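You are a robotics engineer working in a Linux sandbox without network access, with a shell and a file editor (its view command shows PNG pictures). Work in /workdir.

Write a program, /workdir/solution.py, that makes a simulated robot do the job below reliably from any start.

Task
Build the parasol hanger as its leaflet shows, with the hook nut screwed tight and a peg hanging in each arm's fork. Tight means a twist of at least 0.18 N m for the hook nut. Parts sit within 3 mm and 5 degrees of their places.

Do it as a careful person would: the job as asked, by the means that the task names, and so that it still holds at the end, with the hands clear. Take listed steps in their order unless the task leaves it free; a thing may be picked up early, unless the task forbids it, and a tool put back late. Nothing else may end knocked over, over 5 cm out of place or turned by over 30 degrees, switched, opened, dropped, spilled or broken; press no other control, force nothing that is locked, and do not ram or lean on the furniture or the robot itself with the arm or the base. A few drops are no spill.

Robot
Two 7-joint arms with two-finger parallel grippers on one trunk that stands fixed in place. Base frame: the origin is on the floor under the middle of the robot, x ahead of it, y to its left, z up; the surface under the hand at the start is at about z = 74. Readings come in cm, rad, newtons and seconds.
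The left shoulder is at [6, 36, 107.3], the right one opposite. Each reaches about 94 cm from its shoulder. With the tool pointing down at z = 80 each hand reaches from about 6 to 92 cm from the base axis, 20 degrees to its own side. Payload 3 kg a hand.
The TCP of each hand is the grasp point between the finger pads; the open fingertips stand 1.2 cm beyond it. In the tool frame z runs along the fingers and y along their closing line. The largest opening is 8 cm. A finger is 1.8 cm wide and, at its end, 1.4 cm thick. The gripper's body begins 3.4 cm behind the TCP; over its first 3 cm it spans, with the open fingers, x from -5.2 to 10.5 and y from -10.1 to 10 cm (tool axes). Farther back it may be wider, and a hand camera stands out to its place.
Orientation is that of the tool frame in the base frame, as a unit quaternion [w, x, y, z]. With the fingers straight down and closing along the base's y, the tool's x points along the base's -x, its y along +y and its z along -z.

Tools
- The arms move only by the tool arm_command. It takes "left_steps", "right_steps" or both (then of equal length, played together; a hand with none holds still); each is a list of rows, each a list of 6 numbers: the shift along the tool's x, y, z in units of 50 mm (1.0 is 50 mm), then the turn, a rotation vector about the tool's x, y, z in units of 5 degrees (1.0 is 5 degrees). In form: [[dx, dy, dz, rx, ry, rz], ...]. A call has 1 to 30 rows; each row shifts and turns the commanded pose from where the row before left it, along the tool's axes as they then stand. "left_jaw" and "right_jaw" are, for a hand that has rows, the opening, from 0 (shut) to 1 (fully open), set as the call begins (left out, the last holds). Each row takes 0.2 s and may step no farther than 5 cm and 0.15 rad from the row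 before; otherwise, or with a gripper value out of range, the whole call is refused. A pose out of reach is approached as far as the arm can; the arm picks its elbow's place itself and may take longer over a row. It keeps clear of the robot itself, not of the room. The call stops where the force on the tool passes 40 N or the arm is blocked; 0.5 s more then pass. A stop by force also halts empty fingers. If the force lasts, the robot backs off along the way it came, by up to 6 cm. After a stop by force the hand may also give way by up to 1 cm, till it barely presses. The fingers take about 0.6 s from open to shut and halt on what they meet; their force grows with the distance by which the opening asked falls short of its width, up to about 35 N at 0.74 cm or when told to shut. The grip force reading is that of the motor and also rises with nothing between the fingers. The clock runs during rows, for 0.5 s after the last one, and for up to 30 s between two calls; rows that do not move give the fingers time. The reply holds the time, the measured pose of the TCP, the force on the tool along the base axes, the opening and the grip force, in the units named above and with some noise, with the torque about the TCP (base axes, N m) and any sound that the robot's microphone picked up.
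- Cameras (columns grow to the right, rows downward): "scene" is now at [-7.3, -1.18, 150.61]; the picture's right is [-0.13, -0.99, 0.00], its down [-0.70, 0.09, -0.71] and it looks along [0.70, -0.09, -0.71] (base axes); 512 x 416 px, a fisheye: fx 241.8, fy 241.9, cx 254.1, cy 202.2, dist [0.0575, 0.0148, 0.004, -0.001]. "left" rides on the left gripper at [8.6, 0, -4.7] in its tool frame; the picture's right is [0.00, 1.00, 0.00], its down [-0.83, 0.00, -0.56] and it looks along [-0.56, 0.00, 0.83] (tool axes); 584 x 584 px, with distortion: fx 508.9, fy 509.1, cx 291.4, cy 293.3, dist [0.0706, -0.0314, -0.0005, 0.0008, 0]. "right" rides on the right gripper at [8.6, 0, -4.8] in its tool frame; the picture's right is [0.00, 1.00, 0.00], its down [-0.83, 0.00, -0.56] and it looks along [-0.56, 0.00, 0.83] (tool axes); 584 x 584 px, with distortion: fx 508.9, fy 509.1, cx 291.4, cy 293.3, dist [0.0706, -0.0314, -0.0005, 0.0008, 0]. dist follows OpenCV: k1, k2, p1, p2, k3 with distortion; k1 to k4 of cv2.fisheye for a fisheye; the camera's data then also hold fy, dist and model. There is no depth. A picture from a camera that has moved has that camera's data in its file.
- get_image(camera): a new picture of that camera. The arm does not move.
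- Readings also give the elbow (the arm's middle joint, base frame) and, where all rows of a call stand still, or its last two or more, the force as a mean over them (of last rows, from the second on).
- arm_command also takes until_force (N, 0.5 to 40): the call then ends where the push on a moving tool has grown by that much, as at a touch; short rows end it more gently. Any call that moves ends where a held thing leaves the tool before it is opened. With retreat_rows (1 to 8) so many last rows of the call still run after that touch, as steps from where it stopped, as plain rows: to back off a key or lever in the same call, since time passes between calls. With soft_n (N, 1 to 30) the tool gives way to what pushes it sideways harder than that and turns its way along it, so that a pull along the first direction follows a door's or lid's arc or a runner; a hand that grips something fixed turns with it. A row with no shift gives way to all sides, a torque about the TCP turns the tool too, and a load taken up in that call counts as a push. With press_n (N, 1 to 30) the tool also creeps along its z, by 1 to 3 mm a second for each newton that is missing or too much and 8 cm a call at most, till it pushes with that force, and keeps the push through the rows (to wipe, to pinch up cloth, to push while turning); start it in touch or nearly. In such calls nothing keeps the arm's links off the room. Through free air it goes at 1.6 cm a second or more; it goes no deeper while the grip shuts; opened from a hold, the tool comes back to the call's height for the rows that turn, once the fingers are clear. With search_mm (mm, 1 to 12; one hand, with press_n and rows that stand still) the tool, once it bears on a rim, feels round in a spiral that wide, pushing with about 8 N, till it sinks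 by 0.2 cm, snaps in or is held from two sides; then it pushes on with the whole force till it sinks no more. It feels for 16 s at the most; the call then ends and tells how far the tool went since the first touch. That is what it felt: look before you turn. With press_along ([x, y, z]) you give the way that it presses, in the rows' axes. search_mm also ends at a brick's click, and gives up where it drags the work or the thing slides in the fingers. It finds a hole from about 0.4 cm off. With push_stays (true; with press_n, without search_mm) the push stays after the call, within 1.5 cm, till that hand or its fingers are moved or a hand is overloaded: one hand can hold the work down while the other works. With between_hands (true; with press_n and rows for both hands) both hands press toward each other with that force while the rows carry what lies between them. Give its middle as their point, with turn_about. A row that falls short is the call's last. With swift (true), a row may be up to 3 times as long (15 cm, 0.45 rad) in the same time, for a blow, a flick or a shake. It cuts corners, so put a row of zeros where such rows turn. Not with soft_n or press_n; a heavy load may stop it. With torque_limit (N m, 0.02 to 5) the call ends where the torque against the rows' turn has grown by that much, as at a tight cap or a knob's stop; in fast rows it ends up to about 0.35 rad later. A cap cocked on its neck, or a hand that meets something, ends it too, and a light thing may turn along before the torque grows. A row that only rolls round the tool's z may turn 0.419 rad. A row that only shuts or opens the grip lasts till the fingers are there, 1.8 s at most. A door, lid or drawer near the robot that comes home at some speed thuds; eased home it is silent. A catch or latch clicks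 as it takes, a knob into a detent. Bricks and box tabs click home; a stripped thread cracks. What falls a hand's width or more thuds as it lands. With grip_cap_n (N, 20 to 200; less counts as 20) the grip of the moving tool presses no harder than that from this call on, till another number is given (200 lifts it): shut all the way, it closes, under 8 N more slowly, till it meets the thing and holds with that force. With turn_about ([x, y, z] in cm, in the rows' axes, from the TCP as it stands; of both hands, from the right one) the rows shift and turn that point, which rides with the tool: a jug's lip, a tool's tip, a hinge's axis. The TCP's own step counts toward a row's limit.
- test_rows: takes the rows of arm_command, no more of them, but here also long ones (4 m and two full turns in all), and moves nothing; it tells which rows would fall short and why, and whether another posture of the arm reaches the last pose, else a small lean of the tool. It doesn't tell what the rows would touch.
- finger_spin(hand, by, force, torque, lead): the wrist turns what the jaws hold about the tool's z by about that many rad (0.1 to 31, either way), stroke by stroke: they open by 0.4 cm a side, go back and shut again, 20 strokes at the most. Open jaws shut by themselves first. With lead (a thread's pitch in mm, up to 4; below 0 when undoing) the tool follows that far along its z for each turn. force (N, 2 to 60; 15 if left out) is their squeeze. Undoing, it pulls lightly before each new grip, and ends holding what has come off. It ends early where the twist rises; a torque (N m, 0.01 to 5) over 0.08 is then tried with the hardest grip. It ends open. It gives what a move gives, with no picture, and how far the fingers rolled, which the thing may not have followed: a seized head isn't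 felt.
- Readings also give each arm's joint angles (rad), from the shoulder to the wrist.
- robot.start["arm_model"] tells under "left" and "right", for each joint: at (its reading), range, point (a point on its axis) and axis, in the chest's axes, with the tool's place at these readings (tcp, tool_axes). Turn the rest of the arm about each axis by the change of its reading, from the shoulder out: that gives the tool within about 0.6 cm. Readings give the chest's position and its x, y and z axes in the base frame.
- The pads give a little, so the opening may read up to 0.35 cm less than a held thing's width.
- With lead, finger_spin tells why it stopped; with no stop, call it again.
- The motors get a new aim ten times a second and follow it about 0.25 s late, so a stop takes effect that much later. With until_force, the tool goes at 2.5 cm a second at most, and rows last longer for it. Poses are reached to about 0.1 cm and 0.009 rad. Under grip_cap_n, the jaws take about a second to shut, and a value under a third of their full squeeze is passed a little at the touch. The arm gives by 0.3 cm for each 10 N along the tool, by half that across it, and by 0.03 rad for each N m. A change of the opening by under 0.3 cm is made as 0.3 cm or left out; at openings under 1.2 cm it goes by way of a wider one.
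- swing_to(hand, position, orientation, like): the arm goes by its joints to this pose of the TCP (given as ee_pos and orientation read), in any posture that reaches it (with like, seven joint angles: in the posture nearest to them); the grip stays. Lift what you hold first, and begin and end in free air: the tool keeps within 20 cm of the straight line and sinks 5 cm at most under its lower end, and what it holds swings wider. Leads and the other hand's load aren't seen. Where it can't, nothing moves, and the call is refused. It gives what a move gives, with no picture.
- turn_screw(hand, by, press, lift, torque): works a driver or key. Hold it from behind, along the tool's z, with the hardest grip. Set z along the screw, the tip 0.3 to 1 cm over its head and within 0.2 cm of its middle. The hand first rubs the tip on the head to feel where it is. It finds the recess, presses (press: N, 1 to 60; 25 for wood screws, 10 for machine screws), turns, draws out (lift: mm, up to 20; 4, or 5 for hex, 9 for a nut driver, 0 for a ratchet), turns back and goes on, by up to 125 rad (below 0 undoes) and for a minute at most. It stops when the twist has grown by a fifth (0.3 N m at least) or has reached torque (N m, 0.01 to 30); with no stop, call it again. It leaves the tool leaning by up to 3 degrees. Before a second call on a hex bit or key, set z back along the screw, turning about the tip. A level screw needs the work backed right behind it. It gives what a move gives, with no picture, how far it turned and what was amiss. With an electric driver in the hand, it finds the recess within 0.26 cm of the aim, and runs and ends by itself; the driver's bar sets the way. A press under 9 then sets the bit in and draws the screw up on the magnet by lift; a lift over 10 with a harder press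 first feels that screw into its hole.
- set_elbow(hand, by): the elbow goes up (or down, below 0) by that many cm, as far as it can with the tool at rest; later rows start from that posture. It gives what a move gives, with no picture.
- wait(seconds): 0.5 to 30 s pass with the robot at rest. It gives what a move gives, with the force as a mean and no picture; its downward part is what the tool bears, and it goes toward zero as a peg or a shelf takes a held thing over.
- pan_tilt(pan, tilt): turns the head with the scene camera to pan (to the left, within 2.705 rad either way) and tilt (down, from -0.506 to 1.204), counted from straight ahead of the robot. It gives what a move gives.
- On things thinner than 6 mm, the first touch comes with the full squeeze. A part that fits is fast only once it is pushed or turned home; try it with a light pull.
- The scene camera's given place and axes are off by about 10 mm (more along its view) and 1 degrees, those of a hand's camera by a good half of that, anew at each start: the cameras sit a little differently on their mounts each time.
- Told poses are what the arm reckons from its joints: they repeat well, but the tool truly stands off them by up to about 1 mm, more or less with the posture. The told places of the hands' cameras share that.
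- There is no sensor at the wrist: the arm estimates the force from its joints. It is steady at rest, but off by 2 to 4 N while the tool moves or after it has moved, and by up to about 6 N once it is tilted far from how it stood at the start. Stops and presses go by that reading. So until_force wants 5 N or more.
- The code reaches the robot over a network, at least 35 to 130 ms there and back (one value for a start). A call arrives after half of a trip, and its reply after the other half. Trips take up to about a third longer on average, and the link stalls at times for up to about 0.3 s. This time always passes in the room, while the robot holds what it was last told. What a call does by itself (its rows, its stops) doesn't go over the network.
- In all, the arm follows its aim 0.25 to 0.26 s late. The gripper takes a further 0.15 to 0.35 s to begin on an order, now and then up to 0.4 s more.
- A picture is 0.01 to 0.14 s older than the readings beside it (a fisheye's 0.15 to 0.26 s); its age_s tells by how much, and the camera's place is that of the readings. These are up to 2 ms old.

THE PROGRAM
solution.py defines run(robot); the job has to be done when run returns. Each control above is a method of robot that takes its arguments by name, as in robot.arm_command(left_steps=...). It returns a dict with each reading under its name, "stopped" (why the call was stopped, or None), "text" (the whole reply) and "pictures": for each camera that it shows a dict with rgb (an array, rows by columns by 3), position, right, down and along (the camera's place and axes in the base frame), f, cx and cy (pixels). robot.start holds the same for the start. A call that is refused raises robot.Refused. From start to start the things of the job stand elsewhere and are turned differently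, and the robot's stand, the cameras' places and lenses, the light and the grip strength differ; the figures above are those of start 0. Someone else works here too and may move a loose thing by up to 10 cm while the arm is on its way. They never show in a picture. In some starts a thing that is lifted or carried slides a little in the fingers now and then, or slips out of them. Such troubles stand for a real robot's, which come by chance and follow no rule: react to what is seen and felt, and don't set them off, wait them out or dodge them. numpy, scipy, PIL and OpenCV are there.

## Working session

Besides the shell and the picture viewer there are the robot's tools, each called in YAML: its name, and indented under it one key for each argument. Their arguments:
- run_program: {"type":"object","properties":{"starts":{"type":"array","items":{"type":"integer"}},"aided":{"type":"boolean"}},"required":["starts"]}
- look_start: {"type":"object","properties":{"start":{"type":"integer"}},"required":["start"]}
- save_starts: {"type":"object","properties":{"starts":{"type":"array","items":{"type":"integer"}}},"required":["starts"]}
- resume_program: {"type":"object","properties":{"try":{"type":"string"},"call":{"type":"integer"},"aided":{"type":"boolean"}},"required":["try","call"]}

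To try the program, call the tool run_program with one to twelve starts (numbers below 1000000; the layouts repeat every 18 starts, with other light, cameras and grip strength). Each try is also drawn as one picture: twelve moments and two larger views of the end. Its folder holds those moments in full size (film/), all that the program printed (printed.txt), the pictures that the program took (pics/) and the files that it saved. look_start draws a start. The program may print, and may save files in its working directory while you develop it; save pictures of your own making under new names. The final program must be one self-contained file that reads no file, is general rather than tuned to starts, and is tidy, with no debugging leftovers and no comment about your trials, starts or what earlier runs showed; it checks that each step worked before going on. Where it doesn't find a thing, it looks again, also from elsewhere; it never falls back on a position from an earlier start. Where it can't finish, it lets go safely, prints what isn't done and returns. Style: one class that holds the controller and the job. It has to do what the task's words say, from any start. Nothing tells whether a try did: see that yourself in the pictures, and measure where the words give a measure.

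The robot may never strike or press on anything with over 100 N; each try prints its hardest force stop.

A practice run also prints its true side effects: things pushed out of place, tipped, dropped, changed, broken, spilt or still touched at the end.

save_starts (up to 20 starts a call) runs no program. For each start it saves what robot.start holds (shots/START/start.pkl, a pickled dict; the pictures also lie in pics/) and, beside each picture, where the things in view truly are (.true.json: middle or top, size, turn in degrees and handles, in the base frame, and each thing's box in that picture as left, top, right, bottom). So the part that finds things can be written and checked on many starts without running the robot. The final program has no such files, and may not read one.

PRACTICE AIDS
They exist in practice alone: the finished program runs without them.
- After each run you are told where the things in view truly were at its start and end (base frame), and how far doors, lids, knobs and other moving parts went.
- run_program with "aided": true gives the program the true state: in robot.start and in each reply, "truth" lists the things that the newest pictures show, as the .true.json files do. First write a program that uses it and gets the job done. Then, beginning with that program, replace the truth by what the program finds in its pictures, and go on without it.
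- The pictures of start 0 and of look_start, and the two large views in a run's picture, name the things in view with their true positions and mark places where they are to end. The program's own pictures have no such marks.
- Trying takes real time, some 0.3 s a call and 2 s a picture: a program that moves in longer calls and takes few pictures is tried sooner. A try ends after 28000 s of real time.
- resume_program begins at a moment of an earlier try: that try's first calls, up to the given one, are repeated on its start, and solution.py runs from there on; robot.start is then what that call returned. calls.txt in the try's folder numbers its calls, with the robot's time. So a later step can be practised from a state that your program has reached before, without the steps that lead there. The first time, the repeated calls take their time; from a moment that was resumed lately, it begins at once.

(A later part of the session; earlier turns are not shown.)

run_program:
  starts: [0,1,2,9,11,14,16,13]
  aided: true

```text
start 0: the program ran to its end; ended at 2011 s after 961 calls; force stops 0; side effects: none; picture: runs/018_start0/film.png
truly, at the start (base frame, cm): parasol post middle [81.0, 14.7, 83.1], turned 162.0 degrees; parasol hub middle [91.7, 27.9, 75.2], turned 66.0 degrees; locking disc middle [71.0, 12.8, 74.4], turned -88.0 degrees; parasol arm middle [45.0, -9.4, 75.1], turned 142.0 degrees; hanging peg middle [77.4, -18.1, 78.6], turned -119.0 degrees; parasol arm middle [56.5, 20.6, 75.9], turned 89.0 degrees; hanging peg middle [75.3, -21.7, 78.6], turned -119.0 degrees; parasol arm middle [70.1, 14.5, 76.2], turned -73.0 degrees; hanging peg middle [73.3, -25.4, 78.6], turned -119.0 degrees; parasol arm middle [45.7,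 6.3, 75.1], turned -73.0 degrees; hanging peg middle [71.3, -29.1, 78.6], turned -119.0 degrees; parasol arm middle [33.6, -19.1, 75.1], turned -98.0 degrees; hanging peg middle [81.2, -20.2, 78.6], turned -119.0 degrees; parasol arm middle [69.3, -51.9, 75.1], turned -62.0 degrees; hanging peg middle [79.2, -23.9, 78.6], turned -119.0 degrees; parasol arm middle [41.7, -27.9, 75.1], turned 56.0 degrees
truly, at the end (base frame, cm): parasol post middle [65.6, -4.3, 84.3], turned 174.0 degrees; locking disc middle [65.7, -4.2, 91.8], turned -39.0 degrees; parasol arm middle [60.6, 2.7, 90.5], turned 126.0 degrees; hanging peg middle [33.7, 22.1, 77.8], turned -135.0 degrees; hanging peg middle [75.3, -21.7, 78.6], turned -119.0 degrees; parasol arm middle [58.7, -9.4, 90.5], turned -144.0 degrees; hanging peg middle [73.3, -25.4, 78.6], turned -119.0 degrees; parasol arm middle [72.5, 0.9, 90.5], turned 36.0 degrees; hanging peg middle [71.3, -29.1, 78.6], turned -119.0 degrees; parasol arm middle [64.4, -12.8, 90.5], turned -99.0 degrees; hanging peg middle [81.2, -20.2, 78.6], turned -119.0 degrees; parasol arm middle [57.2, -3.0, 90.5], turned 171.0 degrees; hanging peg middle [79.2, -23.9, 78.6], turned -119.0 degrees; parasol arm middle [66.9, 4.2, 90.5], turned 81.0 degrees; hanging peg middle [77.1, -27.5, 78.6], turned -119.0 degrees; parasol arm middle [70.8, -11.2, 90.5], turned -53.0 degrees

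start 1: the program ran to its end; ended at 2806 s after 1519 calls; force stops 0; side effects: pa peg8 is still touched; picture: runs/018_start1/film.png
truly, at the start (base frame, cm): parasol post middle [73.3, 24.8, 83.1], turned 79.0 degrees; parasol hub middle [81.8, 16.9, 75.2], turned -166.0 degrees; locking disc middle [79.6, 7.3, 74.4], turned -29.0 degrees; parasol arm middle [64.3, 34.8, 75.3], turned -5.0 degrees; hanging peg middle [70.0, -13.4, 78.6], turned -75.0 degrees; parasol arm middle [39.0, 28.3, 75.4], turned 166.0 degrees; hanging peg middle [71.0, -17.5, 78.6], turned -75.0 degrees; parasol arm middle [63.8, 48.2, 75.1], turned 56.0 degrees; hanging peg middle [72.1, -21.6, 78.6], turned -75.0 degrees; parasol arm middle [45.5, 13.6, 75.1], turned 23.0 degrees; hanging peg middle [73.1, -25.6, 78.6], turned -75.0 degrees; parasol arm middle [54.7, -16.8, 75.9], turned -102.0 degrees; hanging peg middle [74.2, -12.3, 78.6], turned -75.0 degrees; parasol arm middle [44.0, 5.9, 75.1], turned -175.0 degrees; hanging peg middle [75.3, -16.4, 78.6], turned -75.0 degrees; parasol arm middle [61.8, -8.3, 75.9], turned 94.0 degrees
truly, at the end (base frame, cm): parasol post middle [65.9, 11.1, 84.3], turned 179.0 degrees; locking disc middle [65.8, 11.1, 91.8], turned 2.0 degrees; parasol arm middle [72.1, 16.9, 90.6], turned 43.0 degrees; hanging peg middle [51.7, 11.3, 88.7], turned 178.0 degrees; parasol arm middle [66.1, 19.6, 90.5], turned 88.0 degrees; hanging peg middle [75.4, 0.3, 89.0], turned 133.0 degrees; hanging peg middle [56.0, 21.3, 88.7], turned -45.0 degrees; parasol arm middle [65.5, 2.5, 90.5], turned -92.0 degrees; hanging peg middle [66.3, 25.3, 88.9], turned -92.0 degrees; parasol arm middle [71.6, 4.7, 90.6], turned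 -48.0 degrees; hanging peg middle [55.4, 1.3, 88.7], turned -136.0 degrees; parasol arm middle [59.5, 5.1, 90.4], turned -137.0 degrees; hanging peg middle [76.2, 20.8, 89.0], turned 43.0 degrees; parasol arm middle [57.2, 11.2, 90.4], turned 179.0 degrees; hanging peg middle [65.2, -3.2, 88.9], turned 88.0 degrees; parasol arm middle [59.8, 17.2, 90.4], turned 134.0 degrees
KeyboardInterrupt

start 2: the program ran to its end; ended at 1396 s after 660 calls; force stops 1, the hardest at 40 N; side effects: none; picture: runs/018_start2/film.png
truly, at the start (base frame, cm): parasol post middle [74.3, 32.9, 83.9], turned 103.0 degrees; parasol hub middle [84.2, 28.6, 75.2], turned -103.0 degrees; locking disc middle [73.4, 16.9, 74.4], turned -179.0 degrees; parasol arm middle [39.0, 22.2, 75.1], turned 13.0 degrees; hanging peg middle [73.5, -15.7, 78.6], turned -97.0 degrees; parasol arm middle [38.8, 7.1, 75.1], turned 150.0 degrees; hanging peg middle [73.1, -19.9, 78.6], turned -97.0 degrees; parasol arm middle [75.8, 8.5, 74.7], turned -113.0 degrees; hanging peg middle [72.6, -24.1, 78.6], turned -97.0 degrees; parasol arm middle [62.1, 31.2, 75.1], turned -79.0 degrees; hanging peg middle [72.1, -28.2, 78.6], turned -97.0 degrees; parasol arm middle [38.7, -1.3, 75.1], turned -7.0 degrees; hanging peg middle [77.9, -16.2, 78.6], turned -97.0 degrees; parasol arm middle [40.3, -25.5, 74.7], turned -114.0 degrees; hanging peg middle [77.4, -20.4, 78.6], turned -97.0 degrees; parasol arm middle [54.1, -24.0, 75.9], turned -84.0 degrees
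truly, at the end (base frame, cm): parasol post middle [61.0, 0.9, 84.3], turned 90.0 degrees; parasol hub middle [61.0, 1.0, 90.2], turned 1.0 degrees; locking disc middle [25.4, 2.9, 74.4], turned -172.0 degrees; parasol arm middle [60.8, 9.6, 90.3], turned 91.0 degrees; parasol arm middle [61.2, -7.6, 90.3], turned -89.0 degrees; hanging peg middle [73.1, -19.9, 78.6], turned -97.0 degrees; parasol arm middle [54.8, 6.9, 90.4], turned 136.0 degrees; hanging peg middle [72.6, -24.1, 78.6], turned -97.0 degrees; parasol arm middle [67.0, 7.1, 90.3], turned 46.0 degrees; parasol arm middle [67.2, -5.0, 90.4], turned -44.0 degrees; parasol arm middle [43.0, -27.2, 74.7], turned -97.0 degrees; parasol arm middle [52.4, 0.8, 90.3], turned -179.0 degrees; parasol arm middle [69.6, 1.1, 90.3], turned 1.0 degrees; hook nut middle [28.1, 13.6, 75.1], turned -27.0 degrees; arm comb middle [52.4, -23.6, 74.8], turned -85.0 degrees; parasol foot middle [61.0, 0.9, 76.5], turned -91.0 degrees
KeyboardInterrupt

start 9: the program ran to its end; ended at 748 s after 365 calls; force stops 0; side effects: pa arm1 is still touched; picture: runs/018_start9/film.png
truly, at the start (base frame, cm): parasol post middle [80.7, 28.2, 83.1], turned -111.0 degrees; parasol hub middle [70.9, 23.6, 75.2], turned 33.0 degrees; locking disc middle [88.0, 37.7, 74.4], turned -145.0 degrees; parasol arm middle [60.6, 35.5, 75.9], turned 176.0 degrees; hanging peg middle [72.4, -9.5, 78.6], turned -80.0 degrees; parasol arm middle [61.4, 42.2, 75.1], turned -176.0 degrees; hanging peg middle [73.1, -13.6, 78.6], turned -80.0 degrees; parasol arm middle [80.4, 5.4, 75.1], turned -94.0 degrees; hanging peg middle [73.8, -17.8, 78.6], turned -80.0 degrees; parasol arm middle [36.2, 34.0, 75.1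], turned 118.0 degrees; hanging peg middle [74.5, -21.9, 78.6], turned -80.0 degrees; parasol arm middle [52.8, -23.5, 75.9], turned -85.0 degrees; hanging peg middle [76.7, -8.7, 78.6], turned -80.0 degrees; parasol arm middle [44.4, 15.5, 75.1], turned 162.0 degrees; hanging peg middle [77.4, -12.9, 78.6], turned -80.0 degrees; parasol arm middle [76.6, 9.8, 75.1], turned -92.0 degrees
truly, at the end (base frame, cm): parasol post middle [66.0, 5.9, 84.3], turned 0.0 degrees; parasol hub middle [66.0, 5.8, 90.2], turned -180.0 degrees; locking disc middle [88.0, 37.7, 74.4], turned -145.0 degrees; parasol arm middle [51.9, 25.0, 118.7], turned 0.0 degrees; parasol arm middle [72.1, 11.9, 90.6], turned 45.0 degrees; parasol arm middle [36.2, 34.0, 75.1], turned 118.0 degrees; parasol arm middle [66.1, -2.8, 90.0], turned -90.0 degrees; hanging peg middle [44.2, 27.3, 77.8], turned 89.0 degrees; parasol arm middle [60.0, -0.4, 90.2], turned -135.0 degrees; parasol arm middle [57.5, 5.7, 90.3], turned -180.0 degrees; hanging peg middle [78.9, -21.1, 78.6], turned -80.0 degrees; hook nut middle [68.9, 50.6, 75.1], turned -148.0 degrees; parasol foot middle [66.0, 6.0, 76.5], turned -90.0 degrees; arm comb middle [58.1, -22.5, 74.8], turned -85.0 degrees; arm comb middle [58.5, 29.5, 74.8], turned -90.0 degrees
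KeyboardInterrupt

start 11: the program ran to its end; ended at 1802 s after 924 calls; force stops 0; side effects: none; picture: runs/018_start11/film.png
truly, at the start (base frame, cm): parasol post middle [75.6, 17.5, 83.1], turned 82.0 degrees; parasol hub middle [41.4, 25.8, 75.2], turned -109.0 degrees; locking disc middle [74.4, -6.1, 74.4], turned -6.0 degrees; parasol arm middle [67.2, 25.1, 75.4], turned 18.0 degrees; hanging peg middle [72.1, -20.8, 78.6], turned -95.0 degrees; parasol arm middle [75.4, 6.0, 75.1], turned -65.0 degrees; hanging peg middle [71.8, -24.9, 78.6], turned -95.0 degrees; parasol arm middle [58.4, 40.6, 75.4], turned 67.0 degrees; hanging peg middle [71.4, -29.1, 78.6], turned -95.0 degrees; parasol arm middle [40.0, 6.2, 75.1], turned -55.0 degrees; hanging peg middle [71.0, -33.3, 78.6], turned -95.0 degrees; parasol arm middle [48.0, -20.0, 75.9], turned 76.0 degrees; hanging peg middle [76.5, -21.1, 78.6], turned -95.0 degrees; parasol arm middle [57.3, -32.1, 75.9], turned -37.0 degrees; hanging peg middle [76.1, -25.3, 78.6], turned -95.0 degrees; parasol arm middle [60.8, -10.6, 75.1], turned -10.0 degrees
truly, at the end (base frame, cm): parasol post middle [61.4, 0.1, 84.3], turned 51.0 degrees; parasol hub middle [61.4, 0.1, 90.2], turned -130.0 degrees; locking disc middle [61.3, 0.2, 91.8], turned -168.0 degrees; parasol arm middle [62.2, -8.4, 90.5], turned -85.0 degrees; parasol arm middle [60.5, 8.7, 90.5], turned 95.0 degrees; hanging peg middle [71.8, -24.9, 78.6], turned -95.0 degrees; parasol arm middle [55.9, -6.4, 90.5], turned -130.0 degrees; hanging peg middle [71.4, -29.1, 78.6], turned -95.0 degrees; parasol arm middle [67.9, -5.4, 90.5], turned -40.0 degrees; parasol arm middle [54.8, 5.6, 90.5],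 turned 140.0 degrees; parasol arm middle [66.9, 6.7, 90.5], turned 50.0 degrees; parasol arm middle [69.9, 0.9, 90.5], turned 5.0 degrees; parasol arm middle [52.8, -0.7, 90.5], turned -175.0 degrees; hook nut middle [61.4, 0.1, 95.9], turned -72.0 degrees; parasol foot middle [61.4, 0.1, 76.5], turned -129.0 degrees; parasol leaflet middle [91.9, 1.0, 87.3], turned -90.0 degrees
KeyboardInterrupt

start 14: the program ran to its end; ended at 2083 s after 1171 calls; force stops 0; side effects: none; picture: runs/018_start14/film.png
truly, at the start (base frame, cm): parasol post middle [70.4, 7.7, 83.1], turned 153.0 degrees; parasol hub middle [46.0, 1.3, 75.2], turned -1.0 degrees; locking disc middle [73.9, -4.6, 74.4], turned -9.0 degrees; parasol arm middle [39.6, 28.4, 75.1], turned 29.0 degrees; hanging peg middle [69.5, -20.3, 78.6], turned -108.0 degrees; parasol arm middle [33.3, 7.1, 75.1], turned -144.0 degrees; hanging peg middle [68.1, -24.2, 78.6], turned -108.0 degrees; parasol arm middle [49.4, 29.0, 75.8], turned -86.0 degrees; hanging peg middle [66.8, -28.2, 78.6], turned -108.0 degrees; parasol arm middle [58.9, 8.0, 75.1], turned -177.0 degrees; hanging peg middle [65.5, -32.2, 78.6], turned -108.0 degrees; parasol arm middle [35.1, -8.6, 75.1], turned 170.0 degrees; hanging peg middle [73.6, -21.6, 78.6], turned -108.0 degrees; parasol arm middle [38.4, -23.6, 75.1], turned 119.0 degrees; hanging peg middle [72.3, -25.6, 78.6], turned -108.0 degrees; parasol arm middle [55.1, -25.7, 75.9], turned -95.0 degrees
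truly, at the end (base frame, cm): parasol post middle [61.0, -4.0, 84.3], turned 0.0 degrees; parasol hub middle [61.0, -4.1, 90.2], turned -2.0 degrees; locking disc middle [61.0, -4.1, 91.8], turned 68.0 degrees; parasol arm middle [61.4, 4.5, 90.5], turned 88.0 degrees; hanging peg middle [70.8, -14.3, 88.9], turned 133.0 degrees; parasol arm middle [52.4, -3.7, 90.5], turned 178.0 degrees; hanging peg middle [60.4, -18.2, 88.9], turned 87.0 degrees; parasol arm middle [55.1, 2.2, 90.5], turned 133.0 degrees; hanging peg middle [61.6, 10.1, 88.9], turned -93.0 degrees; parasol arm middle [67.3, 1.8, 90.5], turned 43.0 degrees; hanging peg middle [51.3, 6.3, 88.9], turned 133.0 degrees; parasol arm middle [69.6, -4.3, 90.5], turned -2.0 degrees; hanging peg middle [75.3, -4.4, 88.8], turned 178.0 degrees; parasol arm middle [60.7, -12.6, 90.5], turned -92.0 degrees; hanging peg middle [50.6, -13.6, 88.9], turned -138.0 degrees; parasol arm middle [66.9, -10.3, 90.5], turned -46.0 degrees

start 16: the program ran to its end; ended at 2769 s after 1469 calls; force stops 0; side effects: none; picture: runs/018_start16/film.png
truly, at the start (base frame, cm): parasol post middle [73.7, 30.1, 83.1], turned -20.0 degrees; parasol hub middle [66.0, 45.5, 75.2], turned 7.0 degrees; locking disc middle [71.1, 21.0, 74.4], turned -94.0 degrees; parasol arm middle [33.4, 13.6, 75.1], turned 118.0 degrees; hanging peg middle [76.7, -8.4, 78.6], turned -94.0 degrees; parasol arm middle [80.5, 9.6, 75.1], turned -68.0 degrees; hanging peg middle [76.4, -12.6, 78.6], turned -94.0 degrees; parasol arm middle [54.4, 38.9, 75.6], turned 93.0 degrees; hanging peg middle [76.1, -16.8, 78.6], turned -94.0 degrees; parasol arm middle [46.6, 9.7, 75.1], turned -122.0 degrees; hanging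 peg middle [75.9, -21.0, 78.6], turned -94.0 degrees; parasol arm middle [43.9, -6.5, 75.1], turned 126.0 degrees; hanging peg middle [81.1, -8.7, 78.6], turned -94.0 degrees; parasol arm middle [61.2, -8.7, 75.9], turned 154.0 degrees; hanging peg middle [80.8, -12.9, 78.6], turned -94.0 degrees; parasol arm middle [68.6, -21.1, 75.9], turned -109.0 degrees
truly, at the end (base frame, cm): parasol post middle [66.0, 6.0, 84.3], turned 90.0 degrees; parasol hub middle [66.0, 6.0, 90.2], turned -93.0 degrees; locking disc middle [66.0, 5.9, 91.8], turned 151.0 degrees; parasol arm middle [59.6, 0.2, 90.5], turned -138.0 degrees; hanging peg middle [51.8, 6.5, 88.9], turned 177.0 degrees; parasol arm middle [71.7, -0.5, 90.5], turned -49.0 degrees; hanging peg middle [80.5, 5.3, 88.9], turned 177.0 degrees; parasol arm middle [74.6, 5.5, 90.5], turned -3.0 degrees; hanging peg middle [56.2, 16.2, 88.9], turned 134.0 degrees; parasol arm middle [66.4, 14.5, 90.5], turned 87.0 degrees; hanging peg middle [55.5, -3.4, 88.8], turned -137.0 degrees; parasol arm middle [60.1, 12.2, 90.5], turned 134.0 degrees; hanging peg middle [76.5, 15.5, 88.9], turned 43.0 degrees; parasol arm middle [57.4, 6.3, 90.5], turned 178.0 degrees; hanging peg middle [75.3, -4.8, 88.9], turned 131.0 degrees; parasol arm middle [72.4, 11.7, 90.5], turned 42.0 degrees

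start 13: the program ran to its end; ended at 2943 s after 1742 calls; force stops 0; side effects: none; picture: runs/018_start13/film.png
truly, at the start (base frame, cm): parasol post middle [81.2, 3.1, 83.1], turned -178.0 degrees; parasol hub middle [65.3, 28.8, 75.2], turned 5.0 degrees; locking disc middle [91.5, 24.0, 74.4], turned -138.0 degrees; parasol arm middle [52.2, 3.6, 75.1], turned -176.0 degrees; hanging peg middle [77.6, -28.6, 78.6], turned -80.0 degrees; parasol arm middle [78.7, 13.3, 75.1], turned 10.0 degrees; hanging peg middle [78.3, -32.8, 78.6], turned -80.0 degrees; parasol arm middle [65.3, 15.1, 75.9], turned 90.0 degrees; hanging peg middle [79.0, -36.9, 78.6], turned -80.0 degrees; parasol arm middle [53.2, -8.7, 75.1], turned 9.0 degrees; hanging peg middle [79.7, -41.0, 78.6], turned -80.0 degrees; parasol arm middle [59.4, -35.7, 75.9], turned 89.0 degrees; hanging peg middle [81.9, -27.9, 78.6], turned -80.0 degrees; parasol arm middle [40.4, -24.5, 75.1], turned 105.0 degrees; hanging peg middle [82.6, -32.0, 78.6], turned -80.0 degrees; parasol arm middle [67.7, -33.8, 75.9], turned -132.0 degrees
truly, at the end (base frame, cm): parasol post middle [71.0, -9.0, 84.3], turned -180.0 degrees; parasol hub middle [71.0, -9.0, 90.2], turned -92.0 degrees; locking disc middle [71.0, -9.0, 91.8], turned -142.0 degrees; parasol arm middle [77.2, -3.1, 90.5], turned 44.0 degrees; hanging peg middle [81.0, -19.4, 88.9], turned 134.0 degrees; parasol arm middle [79.6, -9.2, 90.5], turned -2.0 degrees; hanging peg middle [56.8, -8.3, 88.9], turned 179.0 degrees; parasol arm middle [71.4, -0.5, 90.5], turned 88.0 degrees; hanging peg middle [71.7, 5.2, 88.9], turned 88.0 degrees; parasol arm middle [62.5, -8.7, 90.5], turned 177.0 degrees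; hanging peg middle [81.4, 0.9, 88.9], turned -137.0 degrees; parasol arm middle [77.0, -15.2, 90.5], turned -46.0 degrees; hanging peg middle [85.3, -9.4, 88.9], turned 178.0 degrees; parasol arm middle [64.7, -14.8, 90.5], turned -138.0 degrees; hanging peg middle [60.6, -18.5, 88.9], turned -137.0 degrees; parasol arm middle [70.7, -17.6, 90.5], turned -92.0 degrees
```

```bash
cd /workdir; W=1100 dev/ms 018_start{0,1,2,9,11,13,14,16}; for s in 0 13 14 16; do grep -v Mishap runs/018_start$s/printed.txt | head -3; done
```

```text
== 018_start0
100:hub slipped out of the left hand; 396:arm slipped out of the right hand; 605:nut was missed by the fingers; 645:nut needs another grip than was planned; 651:nut is not where it was; 695:nut was missed by the fingers; 780:nut needs another grip than was planned; 786:nut is not where it was; 825:nut needs another grip than was planned; 831:nut is not where it was; 875:nut was missed by the fingers; 915:nut needs another grip than was planned; 921:nut is not where it was; 956:!!! Not done: 0 of 1 of the part 'nut' known to be home; 956:!!! Not done: 0 of 8 of the part 'peg' known to be home; END real 2369 cpu 481
== 018_start1
92:hub is not where it was; 138:hub was missed by the fingers; 436:hub is not where it was; 696:nut needs another grip than was planned; 716:nut is not where it was; 848:nut does not come tight; 999:arm is not where it was; 1269:!!! Mishap: no clear route for the right hand; 1296:arm is not where it was; END real 3240 cpu 639
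== 018_start2
439:arm was missed by the fingers; END real 1781 cpu 417
== 018_start9
93:peg needs another grip than was planned; 121:arm was missed by the fingers; 340:arm needs another grip than was planned; 359:!!! Mishap: no clear route for the left hand; END real 1250 cpu 311
== 018_start11
558:nut did not stay where it was put; 602:nut was missed by the fingers; 641:nut needs another grip than was planned; 650:nut was missed by the fingers; 689:nut needs another grip than was planned; 698:nut was missed by the fingers; 738:nut is not where it was; 781:nut was missed by the fingers; END real 2116 cpu 350
== 018_start13
58:arm was missed by the fingers; 138:nut was missed by the fingers; 273:nut slipped out of the right hand; 1065:arm is not where it was; 1335:peg slipped out of the right hand; 1422:arm is not where it was; END real 3606 cpu 850
== 018_start14
81:arm was missed by the fingers; 379:arm is not where it was; 574:nut does not come tight; 842:arm is not where it was; 975:peg slipped out of the right hand; 1040:arm is not where it was; 1129:!!! Not done: 7 of 8 of the part 'arm' known to be home; 1129:!!! Not done: 0 of 1 of the part 'nut' known to be home; END real 2451 cpu 426
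== 018_start16
199:nut was missed by the fingers; 394:arm slipped out of the left hand; 604:nut was missed by the fingers; 696:nut slipped out of the left hand; 785:nut was missed by the fingers; 927:nut did not stay where it was put; 967:nut needs another grip than was planned; 982:nut did not stay where it was put; 1371:!!! Not done: 0 of 1 of the part 'nut' known to be home; END real 3247 cpu 761
```

```bash
cd /workdir; dev/lg 018_start0 594 700 230 | grep -v -E "swing|^ #[0-9]+ [0-9.]+ [lr] [0-9]+ \[" | sed -E 's/STOCK.*(nut\[[^]]*\]).*/STOCK \1/' | grep -v -E "= measure (arm|peg|hub|disc|post)" | head -50; cat dev/fits.py
```

```text
> confirm nut[65.81 -4.11 92.10|1.4 0.2 104.3] 
 = measure nut[65.81 -4.11 92.10|1.4 0.2 104.3] -> fit[65.70 -4.24 92.36|2.2 -1.6 106.8] sup 0.35 n354
 = misplacement nut[65.70 -4.24 92.36|2.2 -1.6 106.8] -> 0.18 0.26 3.2 0.0s
CHECKPOINT 595
> settle nut[65.70 -4.24 92.36|2.2 -1.6 106.8]
 = direct_plan (2) -> plan(nut[65.70 -4.24 92.36|2.2 -1.6 106.8] right [0.00 0.00 6.00|180.0 0.0 180.0] cost 0.0 None) 0.1s
> grasp right nut[65.70 -4.24 92.36|2.2 -1.6 106.8] grip[0.00 0.00 6.00|180.0 0.0 180.0] [0.00 0.00 7.00|0.0 0.0 0.0]
 #597 1281.2 r 1 {'right_jaw': 0.3075} [66.29, -4.33, 102.88] F [0.3, 0.2, 0.1] Tz 0.03 w 2.47 
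 = measure nut[65.70 -4.24 92.36|2.2 -1.6 106.8] -> fit[65.72 -4.21 92.43|1.3 -2.4 110.9] sup 0.36 n330
 #602 1287.8 r 9 {'uf': 8} [65.99, -4.41, 98.43] F [1.1, -0.3, 1.0] Tz 0.3 w 2.47 
 #603 1289.0 r 1 {'right_jaw': 0.0} [65.97, -4.43, 98.43] F [-0.1, -1.1, 0.5] Tz 0.82 w 1.15 
 #604 1290.3 r 1 {'right_jaw': 0.3075} [65.98, -4.43, 98.44] F [0.2, -0.3, -0.3] Tz 0.08 w 2.45 
!!! Mishap: the nut was missed by the fingers
CHECKPOINT 605
> survey
 #607 1293.9 l 1 {'left_jaw': 1.0} [28.01, 49.95, 115.98] F [0.0, -0.1, -2.1] Tz 0.14 w 7.96 
 #608 1295.5 r 1 {'right_jaw': 1.0} [65.93, -4.46, 105.36] F [-0.6, -0.2, -0.1] Tz -0.08 w 7.99 
> take_stock (10)
 = measure nut[65.59 -4.34 92.25|-0.1 -0.1 99.5] -> fit[65.65 -4.23 92.38|1.3 -1.0 106.7] sup 0.46 n165
 STOCK table 74.01 leaflet[87.06 -3.95 74.07|0.0 0.0 -0.0] foot[65.62 -4.32 74.02|0.1 -0.1 -7.0] arm[64.11 -4.15 89.29|-0.1 0.1 173.0]* arm[66.52 -5.52 89.29|0.1 0.0 -52.0]* arm[65.42 -5.83 89.29|0.1 0.1 -97.0]* arm[64.42 -5.26 89
CHECKPOINT 640
> settle nut[65.59 -4.34 92.25|-0.1 -0.1 99.5]
 = direct_plan (4) -> plan(nut[65.59 -4.34 92.25|-0.1 -0.1 99.5] right [0.00 0.00 6.00|180.0 0.0 180.0] cost 0.0 None) 0.2s
> grasp right nut[65.59 -4.34 92.25|-0.1 -0.1 99.5] grip[0.00 0.00 6.00|180.0 0.0 180.0] [0.00 0.00 7.00|0.0 0.0 0.0]
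 #642 1367.7 r 1 {'right_jaw': 0.3075} [39.82, -18.76, 117.17] F [1.6, -1.4, 0.7] Tz -0.26 w 2.5 
 = measure nut[65.59 -4.34 92.25|-0.1 -0.1 99.5] -> fit[65.69 -4.27 92.45|-0.3 2.2 -77.3] sup 0.36 n336
!!! Mishap: the nut needs another grip than was planned
CHECKPOINT 645
> settle nut[65.69 -4.27 92.45|-0.3 2.2 -77.3]
 = direct_plan (3) -> plan(nut[65.69 -4.27 92.45|-0.3 2.2 -77.3] left [0.00 0.00 6.00|180.0 0.0 180.0] cost 0.0 None) 0.1s
> grasp left nut[65.69 -4.27 92.45|-0.3 2.2 -77.3] grip[0.00 0.00 6.00|180.0 0.0 180.0] [0.00 0.00 7.00|0.0 0.0 0.0]
 #648 1379.0 l 1 {'left_jaw': 0.3075} [27.99, 50.04, 116.02] F [-1.3, -0.1, -0.8] Tz 0.04 w 2.48 
 = measure nut[65.69 -4.27 92.45|-0.3 2.2 -77.3] -> fit[65.60 -4.26 92.54|-1.1 1.3 -74.3] sup 0.28 n346
!!! Mishap: the nut is not where it was
CHECKPOINT 651
> survey
 #653 1387.4 l 1 {'left_jaw': 1.0} [65.77, -4.48, 105.44] F [-0.9, 0.1, -0.5] Tz 0.08 w 7.99 
 #654 1389.0 r 1 {'right_jaw': 1.0} [28.0, -50.02, 116.02] F [-0.7, -1.1, -0.1] Tz 0.06 w 7.99 
> take_stock (10)
 = measure nut[65.67 -4.34 92.34|0.2 -0.1 99.7] -> fit[65.62 -4.33 92.53|0.3 -1.5 104.3] sup 0.44 n203
 STOCK table 74.01 leaflet[87.06 -3.95 74.07|0.0 0.0 -0.0] foot[65.61 -4.31 74.11|0.1 0.2 -6.8] arm[64.17 -4.16 89.38|-0.1 -0.2 173.2]* arm[66.59 -5.51 89.37|-0.1 0.2 -51.8]* arm[65.48 -5.82 89.38|-0.2 0.1 -96.8]* arm[64.48 -5.26 
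CHECKPOINT 685
> settle nut[65.67 -4.34 92.34|0.2 -0.1 99.7]
 = direct_plan (4) -> plan(nut[65.67 -4.34 92.34|0.2 -0.1 99.7] right [0.00 0.00 6.00|180.0 0.0 180.0] cost 0.0 None) 0.2s
> grasp right nut[65.67 -4.34 92.34|0.2 -0.1 99.7] grip[0.00 0.00 6.00|180.0 0.0 180.0] [0.00 0.00 7.00|0.0 0.0 0.0]
 #687 1464.9 r 1 {'right_jaw': 0.3075} [48.75, -16.75, 117.24] F [-0.5, -1.1, -0.5] Tz -0.09 w 2.43 
 = measure nut[65.67 -4.34 92.34|0.2 -0.1 99.7] -> fit[65.67 -4.02 92.24|-0.2 -4.8 105.3] sup 0.38 n292
 #692 1473.7 r 9 {'uf': 8} [65.74, -4.47, 98.21] F [-0.1, -1.1, 0.3] Tz 0.35 w 2.43 
 #693 1475.0 r 1 {'right_jaw': 0.0} [65.79, -4.49, 98.23] F [1.4, -2.3, 0.6] Tz 0.87 w 1.33 
 #694 1476.0 r 1 {'right_jaw': 0.3075} [65.79, -4.48, 98.11] F [0.8, -0.7, 0.8] Tz 0.28 w 2.43 
"""fits.py RUN CALL... : overlays of the fits made at these calls (before | after)"""
exec(open('/workdir/dev/util.py').read())
import os; K=make_kinds(); d=dump_of(sys.argv[1]); ims=[]
for f in d['fits']:
    if str(f["call"]) in sys.argv[2:] or str(f["call"])+("h" if f["held"] else "p") in sys.argv[2:]:
        v=view_from(d['views'][f['views'][0]]); m=K[f['kind']].model
        im=overlay(v,[(m,f['pose'])],margin=60,others=[(K[k].model,T) for k,T in f['others']],size=int(os.environ.get("S",450)))
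        cv2.putText(im,'%d %s %.2f'%(f['call'],f['kind'],f['support']),(5,20),0,.6,(0,255,255),2); ims.append(im)
sheet(ims,'/workdir/v/a.png',int(os.environ.get("C",4)))
```

```bash
cd /workdir; grep -h -E "= measure(_load)? nut" -B1 runs/018_start0/log.txt | grep -o -E "^   #[0-9]+" | tr -d ' #' | tr '\n' ' '; sed -n 13,80p dev/util.py; cat dev/m_rest.py | head -50
```

```text
513 520 524 534 538 541 600 645 651 690 735 780 786 825 831 870 915 921     if size: zoom=size/max(hi-lo)
    im=cv2.resize(np.ascontiguousarray(view.raw[lo[1]:hi[1],lo[0]:hi[0],::-1]),None,fx=zoom,fy=zoom,interpolation=cv2.INTER_CUBIC)
    for l in lines:
        for p,r in zip(l.pixel,l.rim):
            q=((p-lo+.5)*zoom-.5)*16
            cv2.circle(im,(int(q[0]),int(q[1])),14,(0,0,255) if r else (0,255,0),-1,cv2.LINE_AA,4)
    return np.ascontiguousarray(im[::-1,::-1])
def sheet(ims,out,cols=3):
    H=max(i.shape[0] for i in ims);W=max(i.shape[1] for i in ims)
    ims=[cv2.copyMakeBorder(i,0,H-i.shape[0],0,W-i.shape[1],0) for i in ims]
    while len(ims)%cols: ims.append(np.zeros_like(ims[0]))
    cv2.imwrite(out,np.vstack([np.hstack(ims[i:i+cols]) for i in range(0,len(ims),cols)]))
def measure(build,P,free,views,T,spread,rounds=(8,5,3,2,1.5,1.5),verbose=True):
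    """joint fit of dimensions, pose and small per-view corrections"""
    P=dict(P); n=len(views); m=len(free); E=np.zeros((n,6)); cams=[v.camera.copy() for v in views]
    T0=T; st=np.zeros(6)
    for w in rounds:
        M=build(P); Ms=[build({**P,k:P[k]+.01}) for k in free]
        key=lambda M:np.hstack([M.point,.3*(M.n1+M.n2)])
        trees=[cKDTree(key(x)) for x in Ms]; t0=cKDTree(M.point)
        N=m+6+6*n; H=np.zeros((N,N)); g=np.zeros(N); c=apply(T,M.middle); errs=[]
        for i,v in enumerate(views):
            l=outline(v,M,T,spacing=3)
            if l is None: continue
            off,mer=edge_peaks(v,l,max(w,2.5),M.tint); ch=mer*np.exp(-.5*(off/(.45*w))**2); tot=ch.sum(1)
            e=(ch*off).sum(1)/(tot+1e-9); wt=tot/(tot+.25); errs+=list(e[wt>.6])
            pts=apply(T,l.point); _,d=project(v,pts); fl=apply(inv(v.camera),pts)[:,:2]/d[:,None]
            pull=np.c_[l.normal,-(l.normal*fl).sum(1)]@v.camera[:3,:3].T*(509/d[:,None])
            J=np.zeros((len(pts),N)); idx=t0.query(l.point)[1]
            for k,(x,tr) in enumerate(zip(Ms,trees)):
                j=tr.query(key(M)[idx])[1]; dp=x.point[j]-l.point; t=x.tangent[j]; dp-=t*(dp*t).sum(1)[:,None]
                dp[norm(dp,axis=1)>.04]=0
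                J[:,k]=((dp/.01)@T[:3,:3].T*pull).sum(1)
            Jp=np.c_[pull,np.cross(pts-c,pull)]; J[:,m:m+6]=Jp; J[:,m+6+6*i:m+12+6*i]=-Jp
            H+=J.T@(wt[:,None]*J); g+=J.T@(wt*e)
        pr=np.r_[[1/.1**2]*m,1/np.r_[spread[:3],np.radians(spread[3:])]**2,np.tile([1/.03**2]*3+[1/.001**2]*3,n)]
        x0=np.r_[np.zeros(m),st,E.ravel()]
        dx=np.linalg.solve(H+np.diag(pr),g-pr*x0); C=inv(H+np.diag(pr))
        for k,a in enumerate(free): P[a]+=dx[k]
        st+=dx[m:m+6]; T=shift(*dx[m:m+3])@twist(dx[m+3:m+6],c)@T; E+=dx[m+6:].reshape(n,6)
        for v,c0,e in zip(views,cams,E): v.camera=shift(*e[:3])@twist(e[3:],c)@c0
    if verbose:
        print('rms',np.std(errs).round(2),'mean',np.mean(errs).round(2),' '.join(f'{a}={P[a]:.3f}({np.sqrt(C[k,k]):.3f})' for k,a in enumerate(free)))
        print('pos',T[:3,3],'rot',Rotation.from_matrix(T[:3,:3]).as_euler('xyz',True),'viewcorr max',np.abs(E[:,:3]).max(0))
    return P,T
def dump_of(run):
    return pickle.load(open(f'/workdir/runs/{run}/dump.pkl','rb'))
def view_from(d):
    p=dict(d['pic']); p['rgb']=cv2.imdecode(p['rgb'],1)
    v=make_view(p,d['tool']@d['mount'],[(finger_model(d['width']),inv(d['mount']))]); v.raw=p['rgb']; v.tool=d['tool']; return v
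exec(open('dev/util.py').read())
he=np.load('runs/004_start14/he_right.npy'); hl=np.load('runs/004_start14/he_left.npy')
RR=(12,8,8,5,3,2,1.5,1.5)
V=[loadview(f'runs/006_start14/foot{i}.pkl',he) for i in range(4)]
def foot(P):
    a=P['a'];b=P['b'];H=P['H']
    wall=np.array([(s*x,y,z) for s in (1,-1) for x,y,z in [(P['s'],P['s'],P['f']),(P['s'],P['s'],H),(a,a,H),(b,b,H-P['hc']),(b,b,P['f'])]])
    return solid([lathe((P['R'],0),(P['R2'],P['f']),(1.5,1.1),sides=96)]+[apply(turn(Z,90*k),wall) for k in range(4)])
P=dict(R=8,R2=7.8,f=.85,s=1.43,H=4.96,a=.92,b=.72,hc=.2)
P,T=measure(foot,P,list(P),V,shift(61.025,-3.916,74),[.3,.3,.03,.2,.2,2],rounds=RR)
V=[loadview(f'runs/004_start14/post{i}.pkl',he) for i in range(4)]
def post(P):
    s=P['s']
    return solid([square((s-.15,0),(s,.15),(s,P['c0']+.1)),lathe((P['R'],P['c0']),(P['R'],P['c1'])),square((P['s2'],P['c1']-.1),(P['s2'],P['q0']),(P['s3'],P['q1'])),lathe((P['r'],P['q1']-.1),(P['r'],P['H']-.1),(P['r']-.08,P['H']),sides=24)])
P=dict(s=.7,R=1.6,c0=13.5,c1=13.9,s2=.7,q0=15.7,q1=16.,s3=.48,r=.4,H=18.2)
M=post(P); r=fit(V,M,shift(70.4,7.7,74)@turn(Z,153),[.3,.3,.03,.1,.1,2],reach=8); print(r.pose[:3,3],r.support,np.round(r.shares,2))
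P,T=measure(post,P,list(P),V,r.pose,[.3,.3,.03,.1,.1,2],rounds=RR)
M=post(P); ims=[overlay(v,[(M,T)],size=1000) for v in V[:3]]
V=[loadview(f'runs/004_start14/disc{i}.pkl',he) for i in range(2)]
def disc(P): return solid([lathe((P['R'],0),(P['R'],P['H']),sides=64)],[(lathe((P['r'],P['H']),sides=24),Z)])
P=dict(R=2.9,H=.9,r=.45)
M=disc(P); r=fit(V,M,shift(73.9,-4.6,74),[.3,.3,.03,.1,.1,.1],reach=8); print(r.pose[:3,3],r.support,np.round(r.shares,2))
P,T=measure(disc,P,list(P),V,r.pose,[.3,.3,.03,.1,.1,.1],rounds=RR)
V=[loadview(f'runs/004_start14/peg{i}.pkl',he) for i in range(3)]
def peg(P):
    t=P['t']
    pcs=[lathe((P['R'],P['k0']),(P['R'],P['k1']),(P['R2'],P['H']),sides=24),lathe((P['r'],2.5),(P['r'],P['k0']+.1),sides=16),box((-P['b'],P['b']),(-t,t),(0,2.3))]
    pcs+=mirrored(np.vstack([box((0.05,P['b']),(-t,t),(2.2,)),box((P['w0'],P['w1']),(-t,t),(P['h'],))]),X)
    return solid(pcs,tint='pink')
P=dict(R=.75,R2=.6,k0=6.3,k1=7.4,H=7.6,r=.22,t=.6,b=.7,w0=.72,w1=1.05,h=4.6)
M=peg(P); r=fit(V,M,shift(65.5,-32.2,74.8)@turn(Z,-108),[.3,.3,.03,.1,.1,1],reach=8); print(r.pose[:3,3],r.support,np.round(r.shares,2))
P,T=measure(peg,P,list(P),V,r.pose,[.3,.3,.03,.1,.1,1],rounds=RR)
M=peg(P); ims+=[overlay(v,[(M,T)],size=800) for v in V]
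H=1000; cv2.imwrite('v/a.png',np.hstack([cv2.copyMakeBorder(i,0,max(0,H-i.shape[0]),0,0,0)[:H] for i in ims]))
V=[loadview(f'runs/007_start14/nut{i}.pkl',hl) for i in range(4)]
def nut(P):
    c=P['c'];R=P['Rr']
    path=[(0,0,P['h2']-.1),(0,0,P['n'])]+[(-R*np.cos(a),0,c+R*np.sin(a)) for a in np.radians(np.linspace(-P['a0']*100,180+P['a1']*100,11))]
    return solid([lathe((P['R'],0),(P['R'],P['h1']),(P['R2'],P['h2']))]+[rod(a,b,P['r']) for a,b in zip(path,path[1:])],[(lathe((P['hole'],0),sides=24),-Z)],tint='blue')
P=dict(R=1.5,h1=1.75,h2=2.2,R2=1.2,n=3.2,c=5.2,Rr=1.7,r=.3,a0=.45,a1=.1,hole=.45)
M=nut(P); best=None
for yaw in range(0,360,90):
  for fl in (0,180):
    T=shift(69.6,16.9,75.1)@turn(Z,10+yaw)@turn(X,101)@turn(Z,fl)@shift(0,0,-3.6)
    r=fit(V,M,T,[.5,.5,.3,5,5,5],reach=20)
    if best is None or r.support>best.support: best=r; print(yaw,fl,r.support)
P,T=measure(nut,P,list(P),V,best.pose,[.3,.3,.3,5,5,5],rounds=RR); print(T,apply(T,nut(P).corners)[:,2].min())
M=nut(P); sheet([overlay(v,[(M,T)],size=450) for v in V],'v/b.png',4)
```

```bash
cd /workdir; wc -l src/*; ls runs | tail -30
```

```text
   84 src/00_head.py
   89 src/10_solids.py
   56 src/20_parts.py
  210 src/30_vision.py
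  113 src/35_search.py
  112 src/38_kinds.py
   70 src/40_limbs.py
  130 src/45_room.py
  768 src/60_builder.py
 1632 total
009_start9
010_start10
010_start11
010_start12
010_start13
010_start14
010_start15
010_start16
010_start17
011_start14
012_start10
012_start17
013_start0
014_start10
015_start1
015_start10
015_start14
015_start17
015_start2
015_start7
016_start14
017_start14
018_start0
018_start1
018_start11
018_start13
018_start14
018_start16
018_start2
018_start9
```

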